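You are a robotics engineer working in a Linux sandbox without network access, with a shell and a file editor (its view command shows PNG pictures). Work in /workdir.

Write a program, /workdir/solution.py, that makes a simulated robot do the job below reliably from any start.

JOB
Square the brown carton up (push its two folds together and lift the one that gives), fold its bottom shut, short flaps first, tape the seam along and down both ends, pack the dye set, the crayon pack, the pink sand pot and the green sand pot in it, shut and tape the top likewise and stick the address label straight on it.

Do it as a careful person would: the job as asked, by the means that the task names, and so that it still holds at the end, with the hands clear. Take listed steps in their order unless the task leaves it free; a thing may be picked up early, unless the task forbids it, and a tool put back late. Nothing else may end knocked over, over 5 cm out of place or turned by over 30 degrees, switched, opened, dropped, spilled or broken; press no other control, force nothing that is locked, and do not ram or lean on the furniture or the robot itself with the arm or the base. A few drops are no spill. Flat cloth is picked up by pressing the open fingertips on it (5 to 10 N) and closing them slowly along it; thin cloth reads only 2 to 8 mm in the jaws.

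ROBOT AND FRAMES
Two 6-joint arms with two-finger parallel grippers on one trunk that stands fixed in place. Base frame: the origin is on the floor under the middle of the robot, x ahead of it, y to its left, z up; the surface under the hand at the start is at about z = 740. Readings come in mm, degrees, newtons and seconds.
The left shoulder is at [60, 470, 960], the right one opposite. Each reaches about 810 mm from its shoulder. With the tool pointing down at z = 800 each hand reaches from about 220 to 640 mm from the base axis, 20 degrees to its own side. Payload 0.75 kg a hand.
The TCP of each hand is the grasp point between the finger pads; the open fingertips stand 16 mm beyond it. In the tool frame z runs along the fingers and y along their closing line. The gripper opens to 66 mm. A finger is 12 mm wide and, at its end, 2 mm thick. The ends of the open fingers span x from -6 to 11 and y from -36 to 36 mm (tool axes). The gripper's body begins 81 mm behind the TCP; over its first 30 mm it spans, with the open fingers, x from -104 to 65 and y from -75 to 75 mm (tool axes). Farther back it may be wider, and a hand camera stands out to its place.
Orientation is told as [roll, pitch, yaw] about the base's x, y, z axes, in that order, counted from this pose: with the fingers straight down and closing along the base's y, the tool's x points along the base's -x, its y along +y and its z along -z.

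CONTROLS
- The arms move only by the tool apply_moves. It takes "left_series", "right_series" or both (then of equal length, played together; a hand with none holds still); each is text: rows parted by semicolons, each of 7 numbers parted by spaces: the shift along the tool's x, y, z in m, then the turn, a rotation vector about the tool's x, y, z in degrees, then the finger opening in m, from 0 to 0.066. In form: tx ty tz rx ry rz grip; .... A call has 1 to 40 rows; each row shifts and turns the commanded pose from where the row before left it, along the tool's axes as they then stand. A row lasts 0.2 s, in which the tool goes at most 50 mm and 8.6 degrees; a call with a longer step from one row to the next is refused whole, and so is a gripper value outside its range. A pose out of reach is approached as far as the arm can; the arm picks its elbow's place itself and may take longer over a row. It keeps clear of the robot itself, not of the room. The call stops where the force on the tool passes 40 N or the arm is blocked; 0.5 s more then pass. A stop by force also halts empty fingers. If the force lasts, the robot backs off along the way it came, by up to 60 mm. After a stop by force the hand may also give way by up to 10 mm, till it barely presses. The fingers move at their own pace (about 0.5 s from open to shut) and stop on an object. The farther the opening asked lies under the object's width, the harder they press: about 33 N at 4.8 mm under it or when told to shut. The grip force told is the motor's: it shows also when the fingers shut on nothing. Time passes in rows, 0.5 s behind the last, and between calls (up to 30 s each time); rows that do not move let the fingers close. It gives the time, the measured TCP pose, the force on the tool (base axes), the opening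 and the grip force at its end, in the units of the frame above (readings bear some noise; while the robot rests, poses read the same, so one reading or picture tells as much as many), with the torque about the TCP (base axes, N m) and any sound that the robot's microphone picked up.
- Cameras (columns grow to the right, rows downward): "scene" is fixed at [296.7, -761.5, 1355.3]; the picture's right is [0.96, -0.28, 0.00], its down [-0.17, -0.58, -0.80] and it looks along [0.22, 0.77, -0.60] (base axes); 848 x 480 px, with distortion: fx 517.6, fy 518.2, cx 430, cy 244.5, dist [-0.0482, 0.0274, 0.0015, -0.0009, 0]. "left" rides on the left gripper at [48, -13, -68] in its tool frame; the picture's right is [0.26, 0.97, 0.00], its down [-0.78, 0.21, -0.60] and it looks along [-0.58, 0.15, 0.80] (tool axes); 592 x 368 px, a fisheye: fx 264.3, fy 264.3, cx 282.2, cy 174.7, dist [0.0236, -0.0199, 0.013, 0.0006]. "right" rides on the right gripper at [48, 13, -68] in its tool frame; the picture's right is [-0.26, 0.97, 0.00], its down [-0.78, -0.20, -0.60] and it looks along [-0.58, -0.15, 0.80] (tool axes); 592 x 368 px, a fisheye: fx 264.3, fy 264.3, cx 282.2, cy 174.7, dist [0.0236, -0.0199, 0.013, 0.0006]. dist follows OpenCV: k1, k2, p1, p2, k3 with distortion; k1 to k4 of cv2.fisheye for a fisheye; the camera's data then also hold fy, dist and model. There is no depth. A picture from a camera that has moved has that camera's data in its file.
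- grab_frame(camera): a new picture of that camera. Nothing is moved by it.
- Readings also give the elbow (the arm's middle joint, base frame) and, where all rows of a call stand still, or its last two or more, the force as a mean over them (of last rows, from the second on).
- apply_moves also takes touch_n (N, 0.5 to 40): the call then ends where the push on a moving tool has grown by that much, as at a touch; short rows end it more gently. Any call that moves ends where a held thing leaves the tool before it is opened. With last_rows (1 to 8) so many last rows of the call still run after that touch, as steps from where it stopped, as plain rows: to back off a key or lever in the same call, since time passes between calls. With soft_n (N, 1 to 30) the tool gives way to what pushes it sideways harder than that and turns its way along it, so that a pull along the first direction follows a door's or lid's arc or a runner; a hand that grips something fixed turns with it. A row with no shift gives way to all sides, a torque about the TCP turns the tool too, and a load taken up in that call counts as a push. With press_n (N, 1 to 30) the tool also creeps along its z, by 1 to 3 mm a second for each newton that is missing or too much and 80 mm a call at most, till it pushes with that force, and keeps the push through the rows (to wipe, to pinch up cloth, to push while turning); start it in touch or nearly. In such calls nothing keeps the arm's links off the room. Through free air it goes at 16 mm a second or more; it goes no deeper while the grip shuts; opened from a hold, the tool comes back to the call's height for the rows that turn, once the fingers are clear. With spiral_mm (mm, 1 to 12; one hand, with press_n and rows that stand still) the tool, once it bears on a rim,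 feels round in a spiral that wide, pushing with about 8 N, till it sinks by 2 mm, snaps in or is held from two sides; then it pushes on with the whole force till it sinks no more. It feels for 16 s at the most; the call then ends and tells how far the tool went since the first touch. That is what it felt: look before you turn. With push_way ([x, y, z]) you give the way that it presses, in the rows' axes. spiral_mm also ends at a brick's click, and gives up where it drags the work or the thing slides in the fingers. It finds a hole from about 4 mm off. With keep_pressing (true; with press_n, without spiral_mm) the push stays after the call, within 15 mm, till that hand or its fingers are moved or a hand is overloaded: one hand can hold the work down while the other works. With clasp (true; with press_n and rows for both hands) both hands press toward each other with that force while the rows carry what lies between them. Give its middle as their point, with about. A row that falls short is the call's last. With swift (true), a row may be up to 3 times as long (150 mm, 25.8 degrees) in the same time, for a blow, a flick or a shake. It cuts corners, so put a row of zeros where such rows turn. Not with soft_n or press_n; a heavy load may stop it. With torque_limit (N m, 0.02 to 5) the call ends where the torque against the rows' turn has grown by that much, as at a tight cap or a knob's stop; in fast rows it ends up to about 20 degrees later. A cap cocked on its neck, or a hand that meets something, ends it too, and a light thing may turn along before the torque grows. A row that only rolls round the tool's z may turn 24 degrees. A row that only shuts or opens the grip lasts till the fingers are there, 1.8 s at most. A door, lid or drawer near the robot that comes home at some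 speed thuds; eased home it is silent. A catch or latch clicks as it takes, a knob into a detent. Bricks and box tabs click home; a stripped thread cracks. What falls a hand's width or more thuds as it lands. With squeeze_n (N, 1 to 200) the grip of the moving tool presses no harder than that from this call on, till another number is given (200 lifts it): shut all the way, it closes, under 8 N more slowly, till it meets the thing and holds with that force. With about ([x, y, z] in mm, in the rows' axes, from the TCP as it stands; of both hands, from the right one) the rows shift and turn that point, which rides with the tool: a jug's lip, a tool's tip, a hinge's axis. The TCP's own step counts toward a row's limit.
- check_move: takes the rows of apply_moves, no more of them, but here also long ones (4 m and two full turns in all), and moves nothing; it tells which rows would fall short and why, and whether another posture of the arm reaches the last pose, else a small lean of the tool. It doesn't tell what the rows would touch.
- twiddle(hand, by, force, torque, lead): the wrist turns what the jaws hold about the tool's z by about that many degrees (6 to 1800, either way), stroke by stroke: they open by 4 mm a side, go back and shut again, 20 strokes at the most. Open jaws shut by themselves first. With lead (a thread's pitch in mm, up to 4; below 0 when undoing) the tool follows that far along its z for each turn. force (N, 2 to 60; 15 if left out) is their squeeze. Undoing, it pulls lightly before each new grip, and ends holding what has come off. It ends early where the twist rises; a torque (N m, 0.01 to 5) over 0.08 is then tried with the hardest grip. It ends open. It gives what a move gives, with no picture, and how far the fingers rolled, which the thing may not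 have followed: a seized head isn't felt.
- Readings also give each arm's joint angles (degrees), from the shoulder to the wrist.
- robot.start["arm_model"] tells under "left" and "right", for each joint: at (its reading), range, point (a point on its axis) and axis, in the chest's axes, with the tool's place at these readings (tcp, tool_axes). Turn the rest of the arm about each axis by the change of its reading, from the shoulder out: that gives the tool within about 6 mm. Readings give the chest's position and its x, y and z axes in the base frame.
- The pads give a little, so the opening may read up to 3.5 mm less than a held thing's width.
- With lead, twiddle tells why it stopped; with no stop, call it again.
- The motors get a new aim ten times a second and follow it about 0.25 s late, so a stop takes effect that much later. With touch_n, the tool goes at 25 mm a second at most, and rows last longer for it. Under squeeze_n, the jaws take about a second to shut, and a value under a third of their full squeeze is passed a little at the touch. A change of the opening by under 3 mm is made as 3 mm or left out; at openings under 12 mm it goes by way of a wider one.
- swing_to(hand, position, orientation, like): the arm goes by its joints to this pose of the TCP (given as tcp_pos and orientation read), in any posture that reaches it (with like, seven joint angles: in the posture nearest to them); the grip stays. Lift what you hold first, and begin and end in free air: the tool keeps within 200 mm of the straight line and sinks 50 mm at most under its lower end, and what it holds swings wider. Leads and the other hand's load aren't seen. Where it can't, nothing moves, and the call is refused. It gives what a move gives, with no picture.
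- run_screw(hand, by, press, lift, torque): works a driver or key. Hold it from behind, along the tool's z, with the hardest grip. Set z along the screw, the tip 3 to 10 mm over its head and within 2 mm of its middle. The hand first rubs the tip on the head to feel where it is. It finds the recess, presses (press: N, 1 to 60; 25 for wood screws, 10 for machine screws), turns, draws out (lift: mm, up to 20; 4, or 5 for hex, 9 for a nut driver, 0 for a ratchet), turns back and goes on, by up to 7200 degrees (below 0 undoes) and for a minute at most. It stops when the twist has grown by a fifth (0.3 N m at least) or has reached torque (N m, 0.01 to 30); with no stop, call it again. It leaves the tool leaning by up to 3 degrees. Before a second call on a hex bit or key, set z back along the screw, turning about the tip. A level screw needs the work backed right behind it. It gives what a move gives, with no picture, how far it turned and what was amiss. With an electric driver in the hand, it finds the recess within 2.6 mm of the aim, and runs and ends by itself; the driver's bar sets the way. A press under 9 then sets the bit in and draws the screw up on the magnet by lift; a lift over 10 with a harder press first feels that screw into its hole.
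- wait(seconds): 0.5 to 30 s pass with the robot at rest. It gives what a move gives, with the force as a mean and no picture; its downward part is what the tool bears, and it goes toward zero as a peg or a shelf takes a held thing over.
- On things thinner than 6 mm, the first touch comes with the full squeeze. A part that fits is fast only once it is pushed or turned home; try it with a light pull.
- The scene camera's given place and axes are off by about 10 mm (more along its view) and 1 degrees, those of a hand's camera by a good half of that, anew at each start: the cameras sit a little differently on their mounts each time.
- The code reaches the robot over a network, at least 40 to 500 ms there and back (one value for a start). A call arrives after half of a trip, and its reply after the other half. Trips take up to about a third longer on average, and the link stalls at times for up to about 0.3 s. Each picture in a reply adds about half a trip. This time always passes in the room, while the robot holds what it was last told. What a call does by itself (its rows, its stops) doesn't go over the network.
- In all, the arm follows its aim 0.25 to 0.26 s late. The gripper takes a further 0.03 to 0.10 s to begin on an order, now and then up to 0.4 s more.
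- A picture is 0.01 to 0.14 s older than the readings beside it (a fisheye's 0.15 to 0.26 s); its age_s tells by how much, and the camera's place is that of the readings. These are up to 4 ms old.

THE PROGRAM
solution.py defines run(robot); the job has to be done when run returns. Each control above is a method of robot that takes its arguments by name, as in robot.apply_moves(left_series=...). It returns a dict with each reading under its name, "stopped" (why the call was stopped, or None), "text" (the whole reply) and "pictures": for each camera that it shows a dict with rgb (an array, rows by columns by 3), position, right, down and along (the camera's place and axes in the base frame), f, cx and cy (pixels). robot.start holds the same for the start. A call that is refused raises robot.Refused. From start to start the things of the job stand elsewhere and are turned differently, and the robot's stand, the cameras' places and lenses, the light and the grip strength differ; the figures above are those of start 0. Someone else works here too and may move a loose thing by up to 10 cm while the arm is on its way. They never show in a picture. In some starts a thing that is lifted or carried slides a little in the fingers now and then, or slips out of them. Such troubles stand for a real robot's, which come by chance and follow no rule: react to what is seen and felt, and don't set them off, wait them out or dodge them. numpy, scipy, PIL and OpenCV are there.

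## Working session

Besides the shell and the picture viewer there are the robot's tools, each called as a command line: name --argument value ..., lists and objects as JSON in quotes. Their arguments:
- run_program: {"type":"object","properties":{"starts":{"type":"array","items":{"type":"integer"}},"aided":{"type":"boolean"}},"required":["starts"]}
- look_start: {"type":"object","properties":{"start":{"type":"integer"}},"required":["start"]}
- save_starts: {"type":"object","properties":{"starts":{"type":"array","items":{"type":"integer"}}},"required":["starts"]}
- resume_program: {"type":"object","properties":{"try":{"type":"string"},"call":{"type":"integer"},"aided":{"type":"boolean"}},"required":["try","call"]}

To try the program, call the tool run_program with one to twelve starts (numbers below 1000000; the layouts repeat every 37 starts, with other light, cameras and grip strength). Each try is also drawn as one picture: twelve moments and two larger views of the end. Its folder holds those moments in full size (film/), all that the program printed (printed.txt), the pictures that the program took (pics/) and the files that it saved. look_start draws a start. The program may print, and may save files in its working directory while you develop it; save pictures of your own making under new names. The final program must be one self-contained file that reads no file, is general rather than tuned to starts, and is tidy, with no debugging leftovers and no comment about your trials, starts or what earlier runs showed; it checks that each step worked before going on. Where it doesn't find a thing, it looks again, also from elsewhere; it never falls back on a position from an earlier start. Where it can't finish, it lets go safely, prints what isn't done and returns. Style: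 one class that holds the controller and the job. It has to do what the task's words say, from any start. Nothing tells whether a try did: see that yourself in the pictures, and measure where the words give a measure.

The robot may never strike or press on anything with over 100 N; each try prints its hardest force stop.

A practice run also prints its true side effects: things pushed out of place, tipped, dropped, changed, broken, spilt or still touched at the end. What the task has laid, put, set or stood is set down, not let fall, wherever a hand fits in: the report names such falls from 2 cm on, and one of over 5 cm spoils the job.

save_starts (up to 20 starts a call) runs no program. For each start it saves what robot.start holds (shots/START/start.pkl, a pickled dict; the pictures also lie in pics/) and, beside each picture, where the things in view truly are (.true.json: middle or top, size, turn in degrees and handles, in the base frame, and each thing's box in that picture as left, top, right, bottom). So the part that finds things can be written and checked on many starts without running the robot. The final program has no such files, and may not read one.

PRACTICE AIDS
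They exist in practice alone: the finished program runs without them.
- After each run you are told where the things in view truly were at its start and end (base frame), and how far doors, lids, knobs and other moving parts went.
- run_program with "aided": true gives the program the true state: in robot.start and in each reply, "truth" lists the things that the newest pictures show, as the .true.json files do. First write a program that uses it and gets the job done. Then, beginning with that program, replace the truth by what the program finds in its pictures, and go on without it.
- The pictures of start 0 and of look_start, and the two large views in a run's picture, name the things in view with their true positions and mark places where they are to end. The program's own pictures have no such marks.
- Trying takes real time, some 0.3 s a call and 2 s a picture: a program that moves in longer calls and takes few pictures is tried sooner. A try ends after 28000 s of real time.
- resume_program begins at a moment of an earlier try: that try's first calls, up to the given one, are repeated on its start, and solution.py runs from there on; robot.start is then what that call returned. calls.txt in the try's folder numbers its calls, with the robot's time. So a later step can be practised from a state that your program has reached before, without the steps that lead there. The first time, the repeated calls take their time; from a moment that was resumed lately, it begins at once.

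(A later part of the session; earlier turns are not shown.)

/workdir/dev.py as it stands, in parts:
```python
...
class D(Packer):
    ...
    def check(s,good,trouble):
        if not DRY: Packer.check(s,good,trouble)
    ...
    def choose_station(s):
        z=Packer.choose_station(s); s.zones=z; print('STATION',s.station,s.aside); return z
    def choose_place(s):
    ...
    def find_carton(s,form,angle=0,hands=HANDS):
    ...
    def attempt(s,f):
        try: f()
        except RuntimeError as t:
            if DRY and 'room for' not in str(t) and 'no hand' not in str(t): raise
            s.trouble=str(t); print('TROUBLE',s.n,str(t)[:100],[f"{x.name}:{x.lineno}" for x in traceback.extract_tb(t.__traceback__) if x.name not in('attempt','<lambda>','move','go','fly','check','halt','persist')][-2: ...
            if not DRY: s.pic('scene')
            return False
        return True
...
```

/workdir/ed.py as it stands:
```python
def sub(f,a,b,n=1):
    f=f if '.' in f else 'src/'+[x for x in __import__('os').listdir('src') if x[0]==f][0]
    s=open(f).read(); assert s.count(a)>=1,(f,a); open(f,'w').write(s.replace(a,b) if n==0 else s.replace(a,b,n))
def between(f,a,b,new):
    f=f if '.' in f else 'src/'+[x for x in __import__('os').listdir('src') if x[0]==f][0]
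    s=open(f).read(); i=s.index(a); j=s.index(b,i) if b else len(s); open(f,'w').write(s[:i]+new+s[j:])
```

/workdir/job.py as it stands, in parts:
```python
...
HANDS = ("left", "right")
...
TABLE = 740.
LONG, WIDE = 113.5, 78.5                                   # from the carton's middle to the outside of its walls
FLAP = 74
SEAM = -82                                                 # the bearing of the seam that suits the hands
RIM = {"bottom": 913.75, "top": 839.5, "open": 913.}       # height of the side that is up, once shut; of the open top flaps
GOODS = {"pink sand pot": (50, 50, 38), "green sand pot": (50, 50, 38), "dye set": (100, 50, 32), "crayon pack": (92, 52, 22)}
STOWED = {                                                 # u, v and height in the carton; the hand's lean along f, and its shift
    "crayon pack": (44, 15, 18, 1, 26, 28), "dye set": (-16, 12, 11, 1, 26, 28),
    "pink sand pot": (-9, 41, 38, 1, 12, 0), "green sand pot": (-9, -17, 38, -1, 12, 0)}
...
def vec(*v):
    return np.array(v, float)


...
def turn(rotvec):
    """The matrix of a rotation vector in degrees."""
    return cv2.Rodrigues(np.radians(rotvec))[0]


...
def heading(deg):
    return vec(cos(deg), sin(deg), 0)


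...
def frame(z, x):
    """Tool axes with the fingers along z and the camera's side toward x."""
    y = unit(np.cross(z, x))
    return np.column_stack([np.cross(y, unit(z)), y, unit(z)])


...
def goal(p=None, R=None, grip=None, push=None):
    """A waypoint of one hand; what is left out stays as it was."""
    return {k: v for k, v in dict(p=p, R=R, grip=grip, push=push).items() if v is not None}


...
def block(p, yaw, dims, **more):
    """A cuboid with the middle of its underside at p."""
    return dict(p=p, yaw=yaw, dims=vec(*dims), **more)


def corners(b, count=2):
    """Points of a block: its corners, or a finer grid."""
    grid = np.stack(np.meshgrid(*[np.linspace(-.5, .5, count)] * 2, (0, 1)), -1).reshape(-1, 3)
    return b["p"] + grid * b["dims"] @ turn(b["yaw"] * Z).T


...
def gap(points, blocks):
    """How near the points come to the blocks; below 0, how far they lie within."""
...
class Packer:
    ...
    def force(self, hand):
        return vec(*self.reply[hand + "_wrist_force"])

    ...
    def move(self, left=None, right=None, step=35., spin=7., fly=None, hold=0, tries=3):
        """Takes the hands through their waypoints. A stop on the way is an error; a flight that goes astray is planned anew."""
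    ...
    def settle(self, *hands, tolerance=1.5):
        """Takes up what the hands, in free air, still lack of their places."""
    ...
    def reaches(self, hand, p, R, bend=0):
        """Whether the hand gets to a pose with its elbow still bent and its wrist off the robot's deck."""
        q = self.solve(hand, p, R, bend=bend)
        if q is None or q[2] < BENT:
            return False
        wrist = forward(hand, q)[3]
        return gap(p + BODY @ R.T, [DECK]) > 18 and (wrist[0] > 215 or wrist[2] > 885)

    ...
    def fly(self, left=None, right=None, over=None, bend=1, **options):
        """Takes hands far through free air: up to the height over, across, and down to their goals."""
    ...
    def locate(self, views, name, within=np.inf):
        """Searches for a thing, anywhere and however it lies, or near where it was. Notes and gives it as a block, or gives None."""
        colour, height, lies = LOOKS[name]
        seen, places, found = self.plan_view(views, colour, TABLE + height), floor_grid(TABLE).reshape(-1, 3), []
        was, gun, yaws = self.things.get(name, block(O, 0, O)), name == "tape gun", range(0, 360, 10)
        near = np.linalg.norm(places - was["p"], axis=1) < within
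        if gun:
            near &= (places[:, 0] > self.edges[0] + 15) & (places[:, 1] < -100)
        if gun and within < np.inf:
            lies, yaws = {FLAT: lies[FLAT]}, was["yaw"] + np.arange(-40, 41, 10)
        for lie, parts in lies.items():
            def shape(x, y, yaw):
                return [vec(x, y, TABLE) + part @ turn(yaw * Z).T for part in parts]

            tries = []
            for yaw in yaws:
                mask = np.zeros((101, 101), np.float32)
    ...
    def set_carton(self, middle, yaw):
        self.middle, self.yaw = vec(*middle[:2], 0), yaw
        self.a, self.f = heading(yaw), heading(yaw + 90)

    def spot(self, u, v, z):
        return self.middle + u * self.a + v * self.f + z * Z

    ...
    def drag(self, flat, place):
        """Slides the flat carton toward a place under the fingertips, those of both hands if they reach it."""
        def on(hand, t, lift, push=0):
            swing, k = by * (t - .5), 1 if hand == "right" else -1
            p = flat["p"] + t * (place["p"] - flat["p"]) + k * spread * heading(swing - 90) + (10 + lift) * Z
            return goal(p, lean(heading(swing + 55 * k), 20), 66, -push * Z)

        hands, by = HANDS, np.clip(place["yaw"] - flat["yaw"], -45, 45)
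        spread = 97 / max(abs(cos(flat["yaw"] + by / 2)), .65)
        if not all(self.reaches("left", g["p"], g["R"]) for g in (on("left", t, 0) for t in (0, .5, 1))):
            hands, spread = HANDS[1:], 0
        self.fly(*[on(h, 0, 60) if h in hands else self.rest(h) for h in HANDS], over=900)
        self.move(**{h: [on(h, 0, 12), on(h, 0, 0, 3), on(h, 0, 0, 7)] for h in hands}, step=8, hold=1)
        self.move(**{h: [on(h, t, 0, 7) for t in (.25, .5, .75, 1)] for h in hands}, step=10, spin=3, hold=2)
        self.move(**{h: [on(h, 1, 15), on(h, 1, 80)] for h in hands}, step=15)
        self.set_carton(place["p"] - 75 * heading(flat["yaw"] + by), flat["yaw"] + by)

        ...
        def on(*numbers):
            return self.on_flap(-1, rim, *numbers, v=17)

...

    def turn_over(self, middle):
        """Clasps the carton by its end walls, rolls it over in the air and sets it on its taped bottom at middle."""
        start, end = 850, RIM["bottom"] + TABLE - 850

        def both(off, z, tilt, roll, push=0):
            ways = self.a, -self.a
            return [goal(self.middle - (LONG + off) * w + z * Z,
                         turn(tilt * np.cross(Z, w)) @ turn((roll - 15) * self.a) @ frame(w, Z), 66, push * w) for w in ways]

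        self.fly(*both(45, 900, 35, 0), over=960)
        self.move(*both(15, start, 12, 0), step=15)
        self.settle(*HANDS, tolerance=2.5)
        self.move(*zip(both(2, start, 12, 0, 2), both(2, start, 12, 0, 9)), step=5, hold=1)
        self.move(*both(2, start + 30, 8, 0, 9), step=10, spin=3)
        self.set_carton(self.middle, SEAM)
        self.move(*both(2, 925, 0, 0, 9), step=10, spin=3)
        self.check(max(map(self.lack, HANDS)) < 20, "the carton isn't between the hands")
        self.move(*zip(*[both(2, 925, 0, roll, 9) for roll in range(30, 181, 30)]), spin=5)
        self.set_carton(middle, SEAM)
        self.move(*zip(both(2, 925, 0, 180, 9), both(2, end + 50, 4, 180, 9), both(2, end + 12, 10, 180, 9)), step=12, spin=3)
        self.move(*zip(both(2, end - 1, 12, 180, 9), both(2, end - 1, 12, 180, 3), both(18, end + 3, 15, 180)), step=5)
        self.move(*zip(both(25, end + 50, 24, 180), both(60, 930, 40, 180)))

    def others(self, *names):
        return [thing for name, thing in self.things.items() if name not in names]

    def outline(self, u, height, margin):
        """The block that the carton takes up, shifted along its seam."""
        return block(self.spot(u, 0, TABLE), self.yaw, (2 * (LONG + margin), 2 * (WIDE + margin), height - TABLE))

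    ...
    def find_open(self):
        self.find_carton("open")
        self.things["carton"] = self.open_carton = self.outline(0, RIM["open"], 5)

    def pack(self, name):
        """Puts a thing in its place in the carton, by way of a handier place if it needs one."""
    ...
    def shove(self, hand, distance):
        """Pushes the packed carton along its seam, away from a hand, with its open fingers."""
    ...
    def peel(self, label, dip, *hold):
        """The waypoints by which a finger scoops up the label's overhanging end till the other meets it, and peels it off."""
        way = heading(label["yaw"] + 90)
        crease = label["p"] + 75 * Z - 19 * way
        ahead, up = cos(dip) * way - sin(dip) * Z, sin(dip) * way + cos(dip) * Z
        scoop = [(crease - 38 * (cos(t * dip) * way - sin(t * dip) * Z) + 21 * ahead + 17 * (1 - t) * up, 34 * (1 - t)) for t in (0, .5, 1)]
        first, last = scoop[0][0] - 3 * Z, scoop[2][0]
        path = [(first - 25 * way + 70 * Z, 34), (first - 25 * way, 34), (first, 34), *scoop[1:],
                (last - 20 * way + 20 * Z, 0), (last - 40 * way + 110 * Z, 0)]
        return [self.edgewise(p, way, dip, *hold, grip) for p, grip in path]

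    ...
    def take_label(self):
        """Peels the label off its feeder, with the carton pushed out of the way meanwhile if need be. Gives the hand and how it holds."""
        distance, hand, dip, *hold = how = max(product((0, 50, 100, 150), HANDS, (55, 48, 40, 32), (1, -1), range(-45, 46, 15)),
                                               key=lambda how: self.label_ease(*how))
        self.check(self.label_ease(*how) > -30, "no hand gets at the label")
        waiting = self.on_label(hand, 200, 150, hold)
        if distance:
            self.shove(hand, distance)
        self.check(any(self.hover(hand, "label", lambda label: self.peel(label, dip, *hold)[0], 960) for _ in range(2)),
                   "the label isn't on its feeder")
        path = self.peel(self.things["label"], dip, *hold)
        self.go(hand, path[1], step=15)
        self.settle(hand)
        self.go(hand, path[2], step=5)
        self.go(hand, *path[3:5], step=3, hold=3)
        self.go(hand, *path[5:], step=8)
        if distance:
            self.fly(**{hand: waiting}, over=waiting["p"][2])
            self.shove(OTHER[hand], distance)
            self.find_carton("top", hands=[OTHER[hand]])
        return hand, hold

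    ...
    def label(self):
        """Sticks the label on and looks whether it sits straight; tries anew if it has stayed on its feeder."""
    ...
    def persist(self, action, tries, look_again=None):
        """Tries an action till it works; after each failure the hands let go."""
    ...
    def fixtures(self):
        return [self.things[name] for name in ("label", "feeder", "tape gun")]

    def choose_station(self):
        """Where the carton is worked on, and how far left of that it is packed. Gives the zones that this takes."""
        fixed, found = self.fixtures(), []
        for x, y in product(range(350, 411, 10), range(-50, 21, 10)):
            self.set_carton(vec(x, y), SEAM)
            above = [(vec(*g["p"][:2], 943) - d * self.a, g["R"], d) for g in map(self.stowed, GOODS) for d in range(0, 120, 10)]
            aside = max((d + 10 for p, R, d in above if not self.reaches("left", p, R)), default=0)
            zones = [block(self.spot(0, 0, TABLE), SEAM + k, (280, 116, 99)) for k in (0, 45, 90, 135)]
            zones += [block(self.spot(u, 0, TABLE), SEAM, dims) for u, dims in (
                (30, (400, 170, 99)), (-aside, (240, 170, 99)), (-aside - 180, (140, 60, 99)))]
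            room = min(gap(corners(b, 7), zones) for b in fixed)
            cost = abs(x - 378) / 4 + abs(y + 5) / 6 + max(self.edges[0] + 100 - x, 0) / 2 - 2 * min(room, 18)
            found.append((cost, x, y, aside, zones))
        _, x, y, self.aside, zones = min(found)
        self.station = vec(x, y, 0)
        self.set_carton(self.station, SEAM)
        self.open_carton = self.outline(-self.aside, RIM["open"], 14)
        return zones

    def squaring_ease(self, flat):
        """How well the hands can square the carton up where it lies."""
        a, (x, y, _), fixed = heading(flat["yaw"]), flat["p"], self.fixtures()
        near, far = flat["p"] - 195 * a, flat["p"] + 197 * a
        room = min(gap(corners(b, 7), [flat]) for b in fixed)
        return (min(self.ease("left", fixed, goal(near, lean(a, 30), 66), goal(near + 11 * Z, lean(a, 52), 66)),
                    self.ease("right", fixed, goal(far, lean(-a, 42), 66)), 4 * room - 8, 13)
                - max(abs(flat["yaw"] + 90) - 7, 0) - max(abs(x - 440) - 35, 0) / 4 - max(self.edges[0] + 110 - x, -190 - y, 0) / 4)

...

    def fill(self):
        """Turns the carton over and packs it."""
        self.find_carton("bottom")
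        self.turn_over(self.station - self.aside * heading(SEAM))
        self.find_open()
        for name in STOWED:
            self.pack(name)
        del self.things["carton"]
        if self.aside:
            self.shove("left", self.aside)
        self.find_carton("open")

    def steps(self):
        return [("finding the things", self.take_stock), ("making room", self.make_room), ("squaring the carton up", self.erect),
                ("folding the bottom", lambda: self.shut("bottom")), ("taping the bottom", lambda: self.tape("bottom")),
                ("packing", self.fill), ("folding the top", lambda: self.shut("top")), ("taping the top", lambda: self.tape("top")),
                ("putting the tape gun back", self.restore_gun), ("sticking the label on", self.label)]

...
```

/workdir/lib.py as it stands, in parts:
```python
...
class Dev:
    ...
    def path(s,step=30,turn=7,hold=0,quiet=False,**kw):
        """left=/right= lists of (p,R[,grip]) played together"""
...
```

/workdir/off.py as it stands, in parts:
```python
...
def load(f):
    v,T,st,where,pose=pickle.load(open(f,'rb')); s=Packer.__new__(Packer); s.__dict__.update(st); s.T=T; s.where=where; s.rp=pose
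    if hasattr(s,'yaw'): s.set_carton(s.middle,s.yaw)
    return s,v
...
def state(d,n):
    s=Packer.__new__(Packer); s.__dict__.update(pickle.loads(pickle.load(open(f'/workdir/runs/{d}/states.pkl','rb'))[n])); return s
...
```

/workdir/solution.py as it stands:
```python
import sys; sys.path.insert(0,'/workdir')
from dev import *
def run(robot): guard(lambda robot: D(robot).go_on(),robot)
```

```bash
cd /workdir && export OMP_NUM_THREADS=1 && cp -r src src_087 && cat > t.py <<'E'
from off import *
import dev
from dry import *
def station(s,kind):
        self=s
        fixed, found = self.fixtures(), []
        for x, y in product(range(350, 411, 10), range(-50, 21, 10)):
            self.set_carton(vec(x, y), SEAM)
            above = [(vec(*g["p"][:2], 943) - d * self.a, g["R"], d) for g in map(self.stowed, GOODS) for d in range(0, 120, 10)]
            aside = max((d + 10 for p, R, d in above if not self.reaches("left", p, R)), default=0)
            zones = [block(self.spot(0, 0, TABLE), SEAM + k, (280, 116, 99)) for k in (0, 45, 90, 135)]
            more=[(-aside - 180,0, (140, 60, 99))] if kind==0 else [(-aside-190,17,(150,126,99)),(-277,-24,(80,72,99))]
            zones += [block(self.spot(u, v, TABLE), SEAM, dims) for u, v, dims in [(30,0, (400, 170, 99)), (-aside,0, (240, 170, 99))]+more]
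            room = min(gap(corners(b, 7), zones) for b in fixed)
            cost = abs(x - 378) / 4 + abs(y + 5) / 6 + max(self.edges[0] + 100 - x, 0) / 2 - 2 * min(room, 18)
            found.append((cost, x, y, aside, round(room), round(min(gap(corners(b, 7), zones[-2:]) for b in fixed))))
        return min(found)[1:]
s=state('087_start13',335)
for i in range(37):
    s.things,s.edges=pickle.load(open(f'lay/{i}.pkl','rb')); label=s.things['label']
    s.things['feeder']=block(label['p']+26*heading(label['yaw']+90),label['yaw'],(120,118,74))
    if label['p'][0]<560: print(i,station(s,0),station(s,1))
E
python3 t.py
```

```text
2 (370, -50, 60, 18, 56) (370, -50, 60, 18, 73)
4 (350, -50, 50, 2, 53) (350, -50, 50, 2, 88)
8 (380, -10, 30, 17, 47) (380, -10, 30, 17, 59)
10 (350, -50, 50, 6, 47) (350, -50, 50, 6, 77)
11 (350, -50, 50, 10, 10) (350, -50, 50, -9, -9)
12 (380, -40, 60, 19, 33) (380, -40, 60, 19, 57)
13 (350, -10, 10, 18, 26) (350, -50, 50, -19, -19)
17 (380, -10, 30, 48, 65) (380, -10, 30, 28, 28)
18 (380, -50, 70, 19, 40) (380, -50, 70, 19, 47)
23 (380, -10, 30, 17, 47) (380, -10, 30, 17, 59)
24 (350, -50, 50, 9, 45) (350, -50, 50, 9, 52)
25 (350, -50, 50, 2, 53) (350, -50, 50, 2, 88)
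29 (380, -10, 30, 54, 54) (380, -10, 30, 54, 59)
35 (380, -10, 30, 40, 46) (380, -10, 30, 33, 33)
36 (380, -10, 30, 17, 47) (380, -10, 30, 17, 59)
```

```bash
cd /workdir && export OMP_NUM_THREADS=1 && sed -i 's/\[(-aside-190,17,(150,126,99)),(-277,-24,(80,72,99))\]/[(-190,17,(146,126,99)),(-277,-24,(80,72,99))]/' t.py && python3 t.py; cat ed.py; cat build.sh
```

```text
2 (370, -50, 60, 18, 56) (370, -50, 60, 18, 65)
4 (350, -50, 50, 2, 53) (350, -50, 50, 2, 61)
8 (380, -10, 30, 17, 47) (380, -10, 30, 17, 55)
10 (350, -50, 50, 6, 47) (350, -50, 50, 6, 55)
11 (350, -50, 50, 10, 10) (350, -50, 50, -9, -9)
12 (380, -40, 60, 19, 33) (380, -40, 60, 19, 38)
13 (350, -10, 10, 18, 26) (350, -50, 50, -6, -6)
17 (380, -10, 30, 48, 65) (380, -10, 30, 28, 28)
18 (380, -50, 70, 19, 40) (380, -50, 70, 19, 45)
23 (380, -10, 30, 17, 47) (380, -10, 30, 17, 55)
24 (350, -50, 50, 9, 45) (350, -50, 50, 9, 50)
25 (350, -50, 50, 2, 53) (350, -50, 50, 2, 73)
29 (380, -10, 30, 54, 54) (380, -10, 30, 54, 59)
35 (380, -10, 30, 40, 46) (380, -10, 30, 33, 33)
36 (380, -10, 30, 17, 47) (380, -10, 30, 17, 55)
def sub(f,a,b,n=1):
    f=f if '.' in f else 'src/'+[x for x in __import__('os').listdir('src') if x[0]==f][0]
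    s=open(f).read(); assert s.count(a)>=1,(f,a); open(f,'w').write(s.replace(a,b) if n==0 else s.replace(a,b,n))
def between(f,a,b,new):
    f=f if '.' in f else 'src/'+[x for x in __import__('os').listdir('src') if x[0]==f][0]
    s=open(f).read(); i=s.index(a); j=s.index(b,i) if b else len(s); open(f,'w').write(s[:i]+new+s[j:])
#!/bin/bash
cat /workdir/src/*.py > /workdir/job.py
```

```bash
cd /workdir && ./lg2 087_start14 524 545 170; echo; ./lg2 087_start21 540 562 190; echo; ./lg2 087_start13 50 85 190 | grep -A3 -B3 -E "stopped|TROUBLE"
```

```text
[524|1128] look_at:745 l 399,331,999 e -1,1,-1 g66 F5 r 386,-637,903 e 4,-3,3 g66 F3  
[525|1132] look_at:745 l 328,180,937 e -2,1,-3 g66 F3 r 330,-202,941 e 0,-1,2 g66 F4  
   CARTON top guess [380.  -11.5 -75.7] seen [380.  -11.5 -75.4   0. ] err [ 4.  -2.5  0.6] share 0.82 376,-9,790 y-76 t90 bbf90 btf90 fbf90 ftf90 lbf90 ltf91 lw88 rbf90 
[528|1134] hover:735 l 328,178,957 e -2,-1,-3 g66 F3 r 331,-201,961 e 1,1,1 g66 F4  
[529|1139] hover:735 l 583,100,877 e 1,-2,-1 g34 F3 r 402,-329,1002 e 2,1,2 g66 F5  
   SEEN label [ 637.    87.5 -105. ] err [ 4.  -6.5  0. ] 0.77
[531|1141] take_label:1426 l 583,101,806 e -1,-1,-1 g34 F3  
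[532|1142] take_label:1427 l 583,103,808 e -1,1,0 g34 F11  
[533|1144] take_label:1428 l 608,98,808 e 1,3,-0 g34 F8  
[534|1145] take_label:1429 l 608,96,812 e 0,1,-16 g15 F3 stopped in row 2 (left hand): the force on the tool passed its limit at 40 N (the readings are from after the sto
TROUBLE 534 stopped in row 2 (left hand): the force on the tool passed its limit at 40 N (the readings are from  ['stick_label:1446', 'take_label:1429']
[536|1146] let_go:1507 l 607,96,812 e -1,-0,-0 g40 F3 r 402,-329,1003 e 0,0,0 g66 F2  
[537|1148] let_go:1508 l 606,98,846 e -2,2,-6 g40 F5 r 403,-329,1042 e 1,0,-1 g66 F4  
[538|1149] let_go:1509 l 610,96,1013 e 2,0,-7 g40 F3 r 403,-329,1043 e 1,0,-0 g66 F3  
[541|1156] let_go:1509 l 401,331,999 e 1,1,-1 g66 F2 r 402,-328,1002 e 2,2,2 g66 F3  
[542|1156] look_at:745 l 401,331,999 e 1,1,-1 g66 F2 r 402,-328,1001 e 2,2,1 g66 F2  
[543|1160] look_at:745 l 330,179,971 e 0,0,1 g66 F3 r 330,-203,967 e -0,-1,-2 g66 F3  
   LABEL ON (array([ 77. , 167.5,  62.2]), np.float32(-0.9190452), np.float32(-3268.4053))
   SEEN label [ 637.5   87.  -106. ] err [ 1.5 -6.  -1. ] 0.82

[540|1149] put_gun:1086 r 463,-628,792 e 2,0,1 g22 F2  roller 646,153,-22 RO 188,-19,25 
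[541|1151] set_down:447 r 453,-628,749 e -0,1,-2 g22 F1  roller 645,143,-70 RO 187,-19,23 
[542|1153] leave_gun:1096 r 453,-629,750 e 1,0,-1 g46 F3  roller 647,143,-71 RO 188,-19,19 
[543|1154] leave_gun:1098 r 457,-630,901 e 5,-1,1 g46 F3  
[544|1156] lay_strip:1208 l 369,73,903 e 2,2,1 g66 F4  
STEP 8 putting the tape gun back call 544 wall 3277 cpu 29
[545|1157] hover:735 l 369,71,906 e 2,1,4 g66 F4 r 456,-629,902 e 3,1,2 g46 F2  
[546|1162] hover:735 l 399,332,1002 e -1,2,2 g66 F4 r 379,-640,886 e 0,2,-2 g66 F3  
   SEEN tape gun [ 490.5 -603.5   11. ] err [-2.5 -9.5 -1. ] 0.70
STEP 9 sticking the label on call 547 wall 3289 cpu 29
[548|1163] look_at:745 l 400,332,1003 e 0,2,3 g66 F3 r 380,-640,899 e 1,1,-1 g66 F4  
[549|1167] look_at:745 l 331,184,942 e -0,2,2 g66 F4 r 333,-198,940 e 2,0,1 g66 F4  
   CARTON top guess [381.   -8.  -80.2] seen [382.  -10.  -80.2   0. ] err [ 4.5 -4.5 -1.2] share 0.90 378,-6,790 y-79 t90 bbf90 btf90 fbf90 ftf90 lbf90 ltf90 lw87 rbf90 rtf94
[552|1170] hover:735 l 328,184,961 e -3,2,1 g66 F3 r 333,-198,961 e 2,0,1 g66 F4  
[553|1174] hover:735 l 589,120,877 e 1,1,-1 g34 F3 r 401,-329,1000 e 1,1,-0 g66 F4  
   SEEN label [ 654.   121.  -177.5] err [ 20.   -6.  -89.5] 0.72
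[555|1176] hover:735 l 592,119,962 e 3,0,2 g34 F4 r 401,-329,1000 e 1,1,-0 g66 F5  
TROUBLE 555 the left hand can't reach [652. 176. 878.] ['route:373', 'arc:350']
[557|1178] let_go:1507 l 591,119,961 e 3,0,1 g58 F5 r 401,-329,1000 e 1,1,0 g66 F4  
[558|1179] let_go:1508 l 590,120,1001 e 1,2,1 g58 F3 r 400,-329,1040 e -0,1,0 g66 F3  
[559|1180] let_go:1509 l 590,121,1022 e 2,2,2 g58 F3 r 399,-329,1041 e -1,1,1 g66 F3  
[560|1184] let_go:1509 l 402,332,1002 e 2,2,2 g66 F3 r 400,-328,998 e -0,2,-2 g66 F2  
[561|1185] look_at:745 l 402,332,1001 e 2,2,1 g66 F3 r 400,-328,997 e -0,2,-3 g66 F3  
[562|1188] look_at:745 l 331,181,971 e -1,1,2 g66 F3 r 332,-197,969 e -0,3,-0 g66 F4  
   LABEL ON (array([-77. , 240.5,  20.2]), np.float32(-0.4232436), np.float32(-1340.6289))
   SEEN label [644. 121. -88.] err [10. -6.  0.] 0.77

[73|120] drag:794 l 286,23,899 e -0,-3,-1 g66 F5 r 287,-354,899 e 1,0,-1 g66 F3  
[74|123] drag:794 l 338,-15,810 e -1,-1,0 g66 F2 r 336,-314,807 e 1,-0,-3 g66 F3  
[75|126] drag:795 l 338,-15,753 e -0,-0,3 g66 F21 r 336,-314,753 e 0,-0,3 g66 F32   | 340,-160,746 y-91 t1 
[76|127] drag:796 l 341,-17,753 e -58,-6,3 g66 F7 r 344,-314,753 e -57,-5,3 g66 F6 stopped in row 3 (right hand): the force on the tool passed its limit at 41 N (the readings are from after 
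TROUBLE 76 stopped in row 3 (right hand): the force on the tool passed its limit at 41 N (the readings are from ['open_up:1589', 'drag:796']
[78|128] let_go:1507 l 341,-17,754 e 0,0,0 g66 F6 r 343,-315,753 e -1,-1,-1 g66 F6  
[79|129] let_go:1508 l 339,-16,792 e -2,1,-2 g66 F4 r 338,-315,791 e -6,-1,-3 g66 F4   | 346,-160,746 y-91 t0 
[80|131] let_go:1509 l 336,-16,1022 e -5,1,2 g66 F3 r 339,-313,1018 e -5,1,-2 g66 F3  
```

```bash
cd /workdir && grep -h -E "drag:79[56]|drag:78[0-9] .*75[0-9] " runs/08[5-7]_start*/log.txt | cut -c1-120 | head -60
```

```text
[72|146] drag:784 r 445,-213,752 e -1,-0,2 g66 F17  
[73|148] drag:785 r 453,-150,753 e 13,-10,3 g66 F15   | 453,-159,746 y-104 t0 
[81|163] drag:784 l 464,-5,751 e -3,1,1 g66 F22 r 432,-304,752 e -2,-1,2 g66 F27   | 449,-156,746 y-104 t0 
[82|166] drag:785 l 423,7,754 e -1,-1,4 g66 F10 r 460,-292,751 e 3,-3,1 g66 F11   | 443,-144,746 y-91 t1 
[112|208] drag:784 r 395,-260,758 e 1,2,8 g65 F31   | 396,-264,746 y-84 t0 
[113|211] drag:785 r 433,-188,757 e 13,-8,7 g66 F23   | 434,-192,746 y-84 t0 
[155|273] drag:784 l 433,8,755 e 1,1,5 g66 F19 r 430,-291,755 e -1,0,5 g66 F30   | 430,-142,747 y-83 t1 
[156|275] drag:785 l 434,-22,752 e 14,9,2 g66 F13 r 425,-323,758 e 4,6,8 g66 F11   | 429,-174,746 y-84 t0 
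[198|336] drag:784 l 418,12,753 e -2,1,3 g66 F20 r 421,-286,756 e 1,1,6 g66 F30   | 423,-137,746 y-84 t1 
[199|338] drag:785 l 430,-21,751 e 10,10,1 g66 F18 r 425,-321,758 e 5,8,8 g66 F12   | 432,-172,746 y-85 t0 
[84|165] drag:784 l 467,36,753 e -1,0,3 g66 F18 r 448,-261,753 e -2,1,3 g66 F23  
[85|169] drag:785 l 466,100,757 e -5,-9,7 g66 F9 r 495,-200,751 e 5,-11,1 g66 F17   | 482,-36,747 y-81 t1 
[123|274] drag:784 l 371,-62,752 e -2,1,2 g66 F16 r 393,-360,753 e -2,-0,3 g66 F25  
[124|278] drag:785 l 446,5,756 e -4,-4,6 g66 F8 r 433,-297,751 e 3,-9,1 g66 F19   | 436,-151,748 y-89 t2 
[60|107] drag:784 l 478,-25,752 e -2,0,2 g66 F17 r 469,-324,753 e -1,-1,3 g66 F25   | 476,-178,746 y-96 t1 
[61|110] drag:785 l 434,28,751 e -1,-1,1 g66 F10 r 452,-276,754 e 7,-7,4 g66 F9   | 448,-128,746 y-90 t1 
[72|145] drag:784 l 406,-85,752 e -1,-0,2 g65 F15 r 465,-377,755 e -0,0,5 g66 F24   | 432,-227,746 y-67 t1 
[73|148] drag:785 l 452,6,754 e 3,-1,4 g66 F8 r 399,-295,755 e 8,-8,5 g65 F10   | 422,-141,746 y-88 t1 
[107|186] drag:784 r 471,-316,755 e 1,1,5 g66 F24   | 474,-316,746 y-67 t0 
[108|190] drag:785 r 435,-192,755 e 15,-12,5 g66 F20   | 449,-194,746 y-74 t0 
[116|203] drag:784 l 428,-42,753 e -0,2,3 g66 F17 r 462,-338,754 e -1,2,4 g66 F24   | 444,-191,747 y-74 t0 
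[117|206] drag:785 l 437,-30,752 e 0,2,2 g66 F4 r 409,-331,755 e 7,-2,5 g66 F9   | 424,-181,746 y-86 t0 
[72|158] drag:784 r 494,-208,755 e -1,2,5 g66 F22   | 493,-211,746 y-80 t0 
[73|162] drag:785 r 451,-150,756 e 11,-10,6 g66 F8   | 457,-152,746 y-83 t0 
[81|179] drag:784 l 448,1,750 e -1,1,-0 g66 F16 r 463,-300,754 e -1,-2,4 g66 F28   | 453,-150,746 y-83 t0 
[82|181] drag:785 l 448,8,751 e 1,-1,1 g66 F11 r 440,-295,756 e 8,-6,6 g66 F10   | 442,-144,746 y-87 t0 
[60|124] drag:784 l 359,108,751 e -1,0,1 g66 F14 r 450,-177,754 e -0,0,4 g66 F21   | 409,-31,746 y-54 t0 
[61|129] drag:785 l 449,86,749 e 4,4,-1 g65 F9 r 362,-205,755 e 7,-2,5 g66 F8   | 414,-57,746 y-88 t0 
[72|143] drag:784 l 440,8,753 e -2,0,3 g66 F19 r 432,-290,754 e -1,1,4 g66 F28   | 433,-139,746 y-93 t1 
[73|146] drag:785 l 430,60,757 e -6,-9,7 g66 F10 r 455,-243,753 e 10,-14,3 g65 F20   | 440,-90,748 y-86 t2 
[90|157] drag:795 l 438,28,831 e 2,-1,1 g66 F4 r 445,-268,830 e 1,1,-0 g66 F4   | 439,-130,746 y-92 t0 
[90|161] drag:795 r 380,-180,830 e 0,0,-0 g66 F5   | 394,-184,746 y-85 t0 
[103|234] drag:795 l 452,10,830 e 2,1,0 g66 F4 r 429,-288,830 e -1,1,-0 g66 F4   | 434,-143,746 y-90 t0 
[103|184] drag:795 r 440,-178,830 e 0,2,0 g66 F4   | 454,-188,746 y-93 t0 
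[112|199] drag:795 l 425,-32,829 e -2,-0,-1 g66 F3 r 454,-329,830 e 1,0,0 g66 F5   | 444,-176,746 y-83 t0 
[64|117] drag:795 l 434,27,831 e -0,-2,1 g66 F5 r 446,-268,830 e 0,1,-0 g66 F4   | 446,-126,746 y-92 t0 
[77|167] drag:795 r 438,-99,829 e -2,1,-1 g66 F4   | 452,-117,746 y-110 t0 
[86|185] drag:795 l 413,46,830 e -1,-1,0 g66 F5 r 466,-249,828 e 1,-2,-2 g66 F4   | 446,-99,746 y-91 t0 
[90|170] drag:795 l 431,8,831 e 1,-0,1 g66 F4 r 449,-288,830 e -0,1,0 g66 F4   | 436,-140,746 y-83 t0 
[64|124] drag:795 l 437,69,831 e 2,-1,1 g66 F4 r 446,-228,830 e 1,1,0 g66 F4   | 439,-81,746 y-90 t0 
[75|126] drag:795 l 338,-15,753 e -0,-0,3 g66 F21 r 336,-314,753 e 0,-0,3 g66 F32   | 340,-160,746 y-91 t1 
[76|127] drag:796 l 341,-17,753 e -58,-6,3 g66 F7 r 344,-314,753 e -57,-5,3 g66 F6 stopped in row 3 (right hand): the fo
TROUBLE 76 stopped in row 3 (right hand): the force on the tool passed its limit at 41 N (the readings are from ['open_u
[99|154] drag:795 l 342,-14,753 e -1,1,3 g66 F22 r 340,-314,753 e 0,-0,3 g66 F30   | 346,-160,746 y-91 t1 
[100|155] drag:796 l 349,-14,752 e -49,-3,2 g66 F5 r 352,-313,754 e -49,-4,4 g66 F4 stopped in row 4 (right hand): the f
TROUBLE 100 stopped in row 4 (right hand): the force on the tool passed its limit at 40 N (the readings are from ['open_
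[123|182] drag:795 l 354,-12,753 e -0,1,3 g66 F20 r 351,-313,753 e -2,-1,3 g66 F28   | 356,-159,746 y-90 t1 
[124|184] drag:796 l 394,-13,752 e -5,-2,2 g66 F23 r 399,-312,753 e -1,-3,3 g66 F31   | 400,-158,746 y-89 t0 
[88|155] drag:795 r 485,-269,755 e -1,-1,5 g66 F26  
[89|158] drag:796 r 451,-192,755 e 11,-12,5 g65 F15   | 461,-190,746 y-80 t0 
[97|172] drag:795 l 447,-39,751 e -2,0,1 g66 F23 r 472,-338,754 e -0,-1,4 g66 F29   | 460,-188,746 y-80 t0 
[98|175] drag:796 l 453,-30,751 e 2,1,1 g66 F9 r 434,-333,756 e 5,-4,6 g65 F9   | 444,-183,746 y-88 t0 
[62|127] drag:795 l 395,-44,753 e -2,-2,3 g66 F21 r 372,-342,754 e 1,-1,4 g66 F28   | 385,-191,747 y-94 t0 
[63|131] drag:796 l 366,64,757 e -1,-5,7 g66 F10 r 401,-240,751 e 8,-11,1 g65 F19   | 387,-90,748 y-83 t2 
[88|155] drag:795 r 370,-335,755 e 2,0,5 g66 F34   | 370,-332,746 y-97 t0 
[89|160] drag:796 r 430,-190,755 e 10,-10,5 g66 F21   | 431,-188,746 y-90 t0 
[97|173] drag:795 l 441,-39,755 e 1,-1,5 g66 F18 r 418,-337,754 e -1,-1,4 g66 F28   | 428,-185,746 y-90 t1 
[98|175] drag:796 l 413,-32,756 e 3,-1,6 g66 F12 r 434,-331,753 e 4,-2,3 g66 F14   | 422,-178,747 y-82 t1 
[119|208] drag:795 l 425,22,753 e 0,1,3 g66 F16 r 419,-278,755 e 0,-1,5 g66 F29   | 419,-131,746 y-85 t0 
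[120|211] drag:796 l 428,-20,752 e 11,10,2 g66 F20 r 425,-323,756 e 2,7,6 g66 F7   | 424,-176,746 y-84 t0 
```

```bash
cd /workdir && export OMP_NUM_THREADS=1 && cat > e1.py <<'E'
from ed import *
between('j','    def choose_station(self):','    def squaring_ease','''    def choose_station(self):
        """Where the carton is worked on, how far left of that it is packed, and where it lands for that. Gives the zones this takes."""
        def zone(u, v, length, width, swing=0):
            return block(self.spot(u, v, TABLE), SEAM + swing, (length, width, 99))

        def room(*zones):
            return min(18, *(gap(corners(b, 7), zones) for b in self.fixtures()))

        found = []
        for x, y in product(range(350, 411, 10), range(-50, 21, 10)):
            self.set_carton(vec(x, y), SEAM)
            above = [(vec(*g["p"][:2], 943) - d * self.a, g["R"], d) for g in map(self.stowed, GOODS) for d in range(0, 120, 10)]
            aside = max((d + 10 for p, R, d in above if not self.reaches("left", p, R)), default=0)
            zones = [zone(0, 0, 280, 116, swing) for swing in (0, 45, 90, 135)]
            zones += [zone(30, 0, 400, 170), zone(-aside, 0, 240, 170), zone(-220, 0, 30, 136), zone(-277, -24, 80, 72)]
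            cost = abs(x - 378) / 4 + abs(y + 5) / 6 + max(self.edges[0] + 100 - x, 0) / 2 - 2 * room(*zones)
            found.append((cost, x, y, aside, zones))
        _, x, y, self.aside, zones = min(found)
        self.station = vec(x, y, 0)
        self.set_carton(self.station, SEAM)
        self.open_carton = self.outline(-self.aside, RIM["open"], 14)
        self.landing = max((-self.aside, 0, 40, 80), key=lambda u: room(zone(u, 17, 526, 126)))
        return zones + [zone(self.landing, -11, 526, 66)]

''')
between('j','    def fill(self):','    def steps','''    def fill(self):
        """Turns the carton over and packs it."""
        self.persist(self.lift_carton, 3)
        self.turn_over(self.station + self.landing * heading(SEAM))
        if self.landing + self.aside:
            self.shove("right", self.landing + self.aside)
        self.find_open()
        for name in STOWED:
            self.pack(name)
        del self.things["carton"]
        if self.aside:
            self.shove("left", self.aside)
        self.find_carton("open")

''')
between('i','    def turn_over(self, middle):','    def others','''    def clasp(self, off, z, tilt, roll, push=0):
        """The waypoints of both hands, with their open fingers at the carton's end walls."""
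        return [goal(self.middle - (LONG + off) * way + z * Z,
                     turn(tilt * np.cross(Z, way)) @ turn((roll - 15) * self.a) @ frame(way, Z), 66, push * way) for way in (self.a, -self.a)]

    def lift_carton(self):
        both = self.clasp
        self.find_carton("bottom")
        self.fly(*both(45, 900, 35, 0), over=960)
        self.move(*both(15, CLASPED, 12, 0), step=15)
        self.settle(*HANDS, tolerance=2.5)
        self.move(*zip(both(2, CLASPED, 12, 0, 2), both(2, CLASPED, 12, 0, 9)), step=5, hold=1)
        self.move(*both(2, CLASPED + 30, 8, 0, 9), step=10, spin=3)
        self.set_carton(self.middle, SEAM)
        self.move(*both(2, 925, 0, 0, 9), step=10, spin=3)
        self.check(max(map(self.lack, HANDS)) < 20, "the carton isn't between the hands")

    def turn_over(self, middle):
        """Rolls the clasped carton over in the air and sets it on its taped bottom at middle."""
        def set_down():
            self.move(*zip(both(2, 925, 0, 180, 9), both(2, end + 50, 4, 180, 9), both(2, end + 12, 10, 180, 9)), step=12, spin=3)
            self.move(*zip(both(2, end - 1, 12, 180, 9), both(2, end - 1, 12, 180, 3), both(18, end + 3, 15, 180)), step=5)

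        both, end = self.clasp, RIM["bottom"] + TABLE - CLASPED
        self.move(*zip(*[both(2, 925, 0, roll, 9) for roll in range(30, 181, 30)]), spin=5)
        self.set_carton(middle, SEAM)
        self.attempt(set_down)
        self.move(*zip(both(25, end + 50, 24, 180), both(60, 930, 40, 180)))

''')
sub('a','FLAP = 74\n','FLAP = 74\nCLASPED = 850                                              # the height at which the hands take the carton to turn it over\n')
sub('i','for t in (0, .5, 1)]\n        first, last = scoop[0][0] - 3 * Z, scoop[2][0]','for t in np.linspace(0, 1, 4)]\n        first, last = scoop[0][0] - 3 * Z, scoop[-1][0]')
sub('i','*path[3:5], step=3','*path[3:6], step=3')
sub('i','*path[5:], step=8','*path[6:], step=8')
sub('f','if gun and within < np.inf:','if name not in GOODS and within < np.inf:')
sub('g','''        self.move(**{h: [on(h, t, 0, 7) for t in (.25, .5, .75, 1)] for h in hands}, step=10, spin=3, hold=2)''','''        lift = {h: max(self.force(h)[2] - 19, 0) / 4 for h in hands}
        self.move(**{h: [on(h, t, lift[h], 7) for t in np.linspace(0, 1, 5)] for h in hands}, step=10, spin=3, hold=2)''')
E
python3 e1.py; bash build.sh; grep -n "locate(" src/*.py | cut -c1-150; sed -i "s/print('STATION',s.station,s.aside)/print('STATION',s.station,s.aside,s.landing)/" dev.py; time DRY=1 JIT=1 python3 plan.py 9 11 13 4 10 24 25 2 17 35 29 30 31 32 36 12 | cut -c1-330
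```

```text
src/f_find.py:73:    def locate(self, views, name, within=np.inf):
src/f_find.py:112:            if self.locate(views, name):
src/f_find.py:120:        thing = self.locate([self.look(hand)], name, 130)
src/i_pack.py:265:            self.check(self.locate(views, "label", 25), "the label is neither on the carton nor on its feeder")
src/j_job.py:43:            if not self.locate(views, name):
11 PLACE [ 379. -254.  -57.] -> [ 400. -200.  -83.] STATION [350. -50.   0.] 50 80 parks 5 20s GUN LOW 10@tape_half; GUN LOW 20@tape_half; GUN LOW 5@dab; GUN LOW 5@tape_half; HN 0@sweep; left DECK@spin_carton; right SINGULAR@stand_up
13 PLACE [ 339.7 -160.   -91. ] -> [ 400. -120.  -83.] STATION [350. -50.   0.] 50 80 parks 3 20s GUN LOW 10@tape_half; GUN LOW 20@put_gun; GUN LOW 20@tape_half; GUN LOW 5@dab; GUN LOW 5@tape_half; HN 0@sweep; left DECK@spin_carton; right DECK@dab; right DECK@stand_up; right DECK@tape_half; right SINGULAR@drag
4 PLACE [ 488. -203.   13.] -> [ 380. -180.  -83.] STATION [350. -50.   0.] 50 -50 parks 3 19s GUN LOW 10@tape_half; GUN LOW 15@put_gun; GUN LOW 20@put_gun; GUN LOW 20@tape_half; GUN LOW 5@dab; GUN LOW 5@tape_half; HN 0@sweep; left DECK@spin_carton; right DECK@dab; right DECK@stand_up; right DECK@tape_half; right SINGULAR@drag
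10 PLACE [ 347.3 -293.   -89. ] -> [ 380. -180.  -83.] STATION [350. -50.   0.] 50 -50 parks 4 19s FAIL@hover left ; GUN LOW 10@tape_half; GUN LOW 15@put_gun; GUN LOW 20@put_gun; GUN LOW 20@tape_half; GUN LOW 5@dab; GUN LOW 5@tape_half; HN 0@sweep; left DECK@spin_carton; right DECK@stand_up; right SINGULAR@drag
24 PLACE [ 357.9 -311.4  -97. ] -> [ 400. -180.  -83.] STATION [350. -50.   0.] 50 -50 parks 3 20s GUN LOW 10@tape_half; GUN LOW 20@put_gun; GUN LOW 20@tape_half; GUN LOW 5@dab; GUN LOW 5@tape_half; HN 0@sweep; left DECK@spin_carton; right DECK@stand_up
25 PLACE [ 458.9 -285.2  -56. ] -> [ 400. -200.  -83.] STATION [350. -50.   0.] 50 -50 parks 4 19s GUN LOW 10@tape_half; GUN LOW 15@put_gun; GUN LOW 20@put_gun; GUN LOW 20@tape_half; GUN LOW 5@dab; GUN LOW 5@tape_half; HN 0@sweep; left DECK@spin_carton; right DECK@stand_up
2 PLACE [ 429.3 -267.5 -110. ] -> [ 420. -180.  -83.] STATION [370. -50.   0.] 60 -60 parks 5 21s GUN LOW 10@tape_half; GUN LOW 20@tape_half; GUN LOW 5@dab; GUN LOW 5@tape_half; HN 0@sweep; right SINGULAR@stand_up
17 PLACE [ 384. -215.  -82.] -> [ 440. -140.  -90.] STATION [380. -10.   0.] 30 -30 parks 5 20s GUN LOW 10@tape_half; GUN LOW 15@put_gun; GUN LOW 20@put_gun; GUN LOW 20@tape_half; GUN LOW 5@dab; GUN LOW 5@tape_half; HN 0@sweep
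35 PLACE [ 390.7 -207.1  -74. ] -> [ 400. -140.  -83.] STATION [380. -10.   0.] 30 -30 parks 4 20s GUN LOW 10@tape_half; GUN LOW 15@put_gun; GUN LOW 20@put_gun; GUN LOW 20@tape_half; GUN LOW 5@dab; GUN LOW 5@tape_half; HN 0@sweep
29 PLACE [ 410. -150.  -90.] -> [ 410. -150.  -90.] STATION [380. -10.   0.] 30 -30 parks 4 19s GUN LOW 10@tape_half; GUN LOW 20@tape_half; GUN LOW 5@dab; GUN LOW 5@tape_half; HN 0@sweep; right DECK@stand_up
30 PLACE [ 473.7 -307.5  -84.4] -> [ 420. -180.  -90.] STATION [380. -10.   0.] 30 -30 parks 4 18s GUN LOW 10@tape_half; GUN LOW 20@tape_half; GUN LOW 5@dab; GUN LOW 5@tape_half; HN 0@sweep; left LIMIT@stick_label; left SINGULAR@stick_label
31 PLACE [ 510. -200.  -90.] -> [ 440. -160.  -90.] STATION [410. -10.   0.] 50 -50 parks 3 17s GUN LOW 10@tape_half; GUN LOW 15@put_gun; GUN LOW 20@tape_half; GUN LOW 5@dab; GUN LOW 5@tape_half; HN 0@sweep
32 PLACE [ 396.5 -172.7  -95. ] -> [ 440. -140.  -90.] STATION [380. -10.   0.] 30 -30 parks 4 19s GUN LOW 10@tape_half; GUN LOW 15@put_gun; GUN LOW 20@put_gun; GUN LOW 20@tape_half; GUN LOW 5@dab; GUN LOW 5@tape_half; HN 0@sweep
36 PLACE [ 410. -200.  -90.] -> [ 420. -140.  -83.] STATION [380. -10.   0.] 30 -30 parks 5 19s GUN LOW 10@tape_half; GUN LOW 15@put_gun; GUN LOW 20@put_gun; GUN LOW 20@tape_half; GUN LOW 5@dab; GUN LOW 5@tape_half; HN 0@sweep
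12 PLACE [ 391. -266.  -83.] -> [ 420. -180.  -83.] STATION [380. -40.   0.] 60 -60 parks 5 20s GUN LOW 10@tape_half; GUN LOW 20@tape_half; GUN LOW 5@dab; GUN LOW 5@tape_half; HN 0@sweep; right SINGULAR@stand_up
real	2m35.257s
user	4m48.872s
sys	0m0.312s
```

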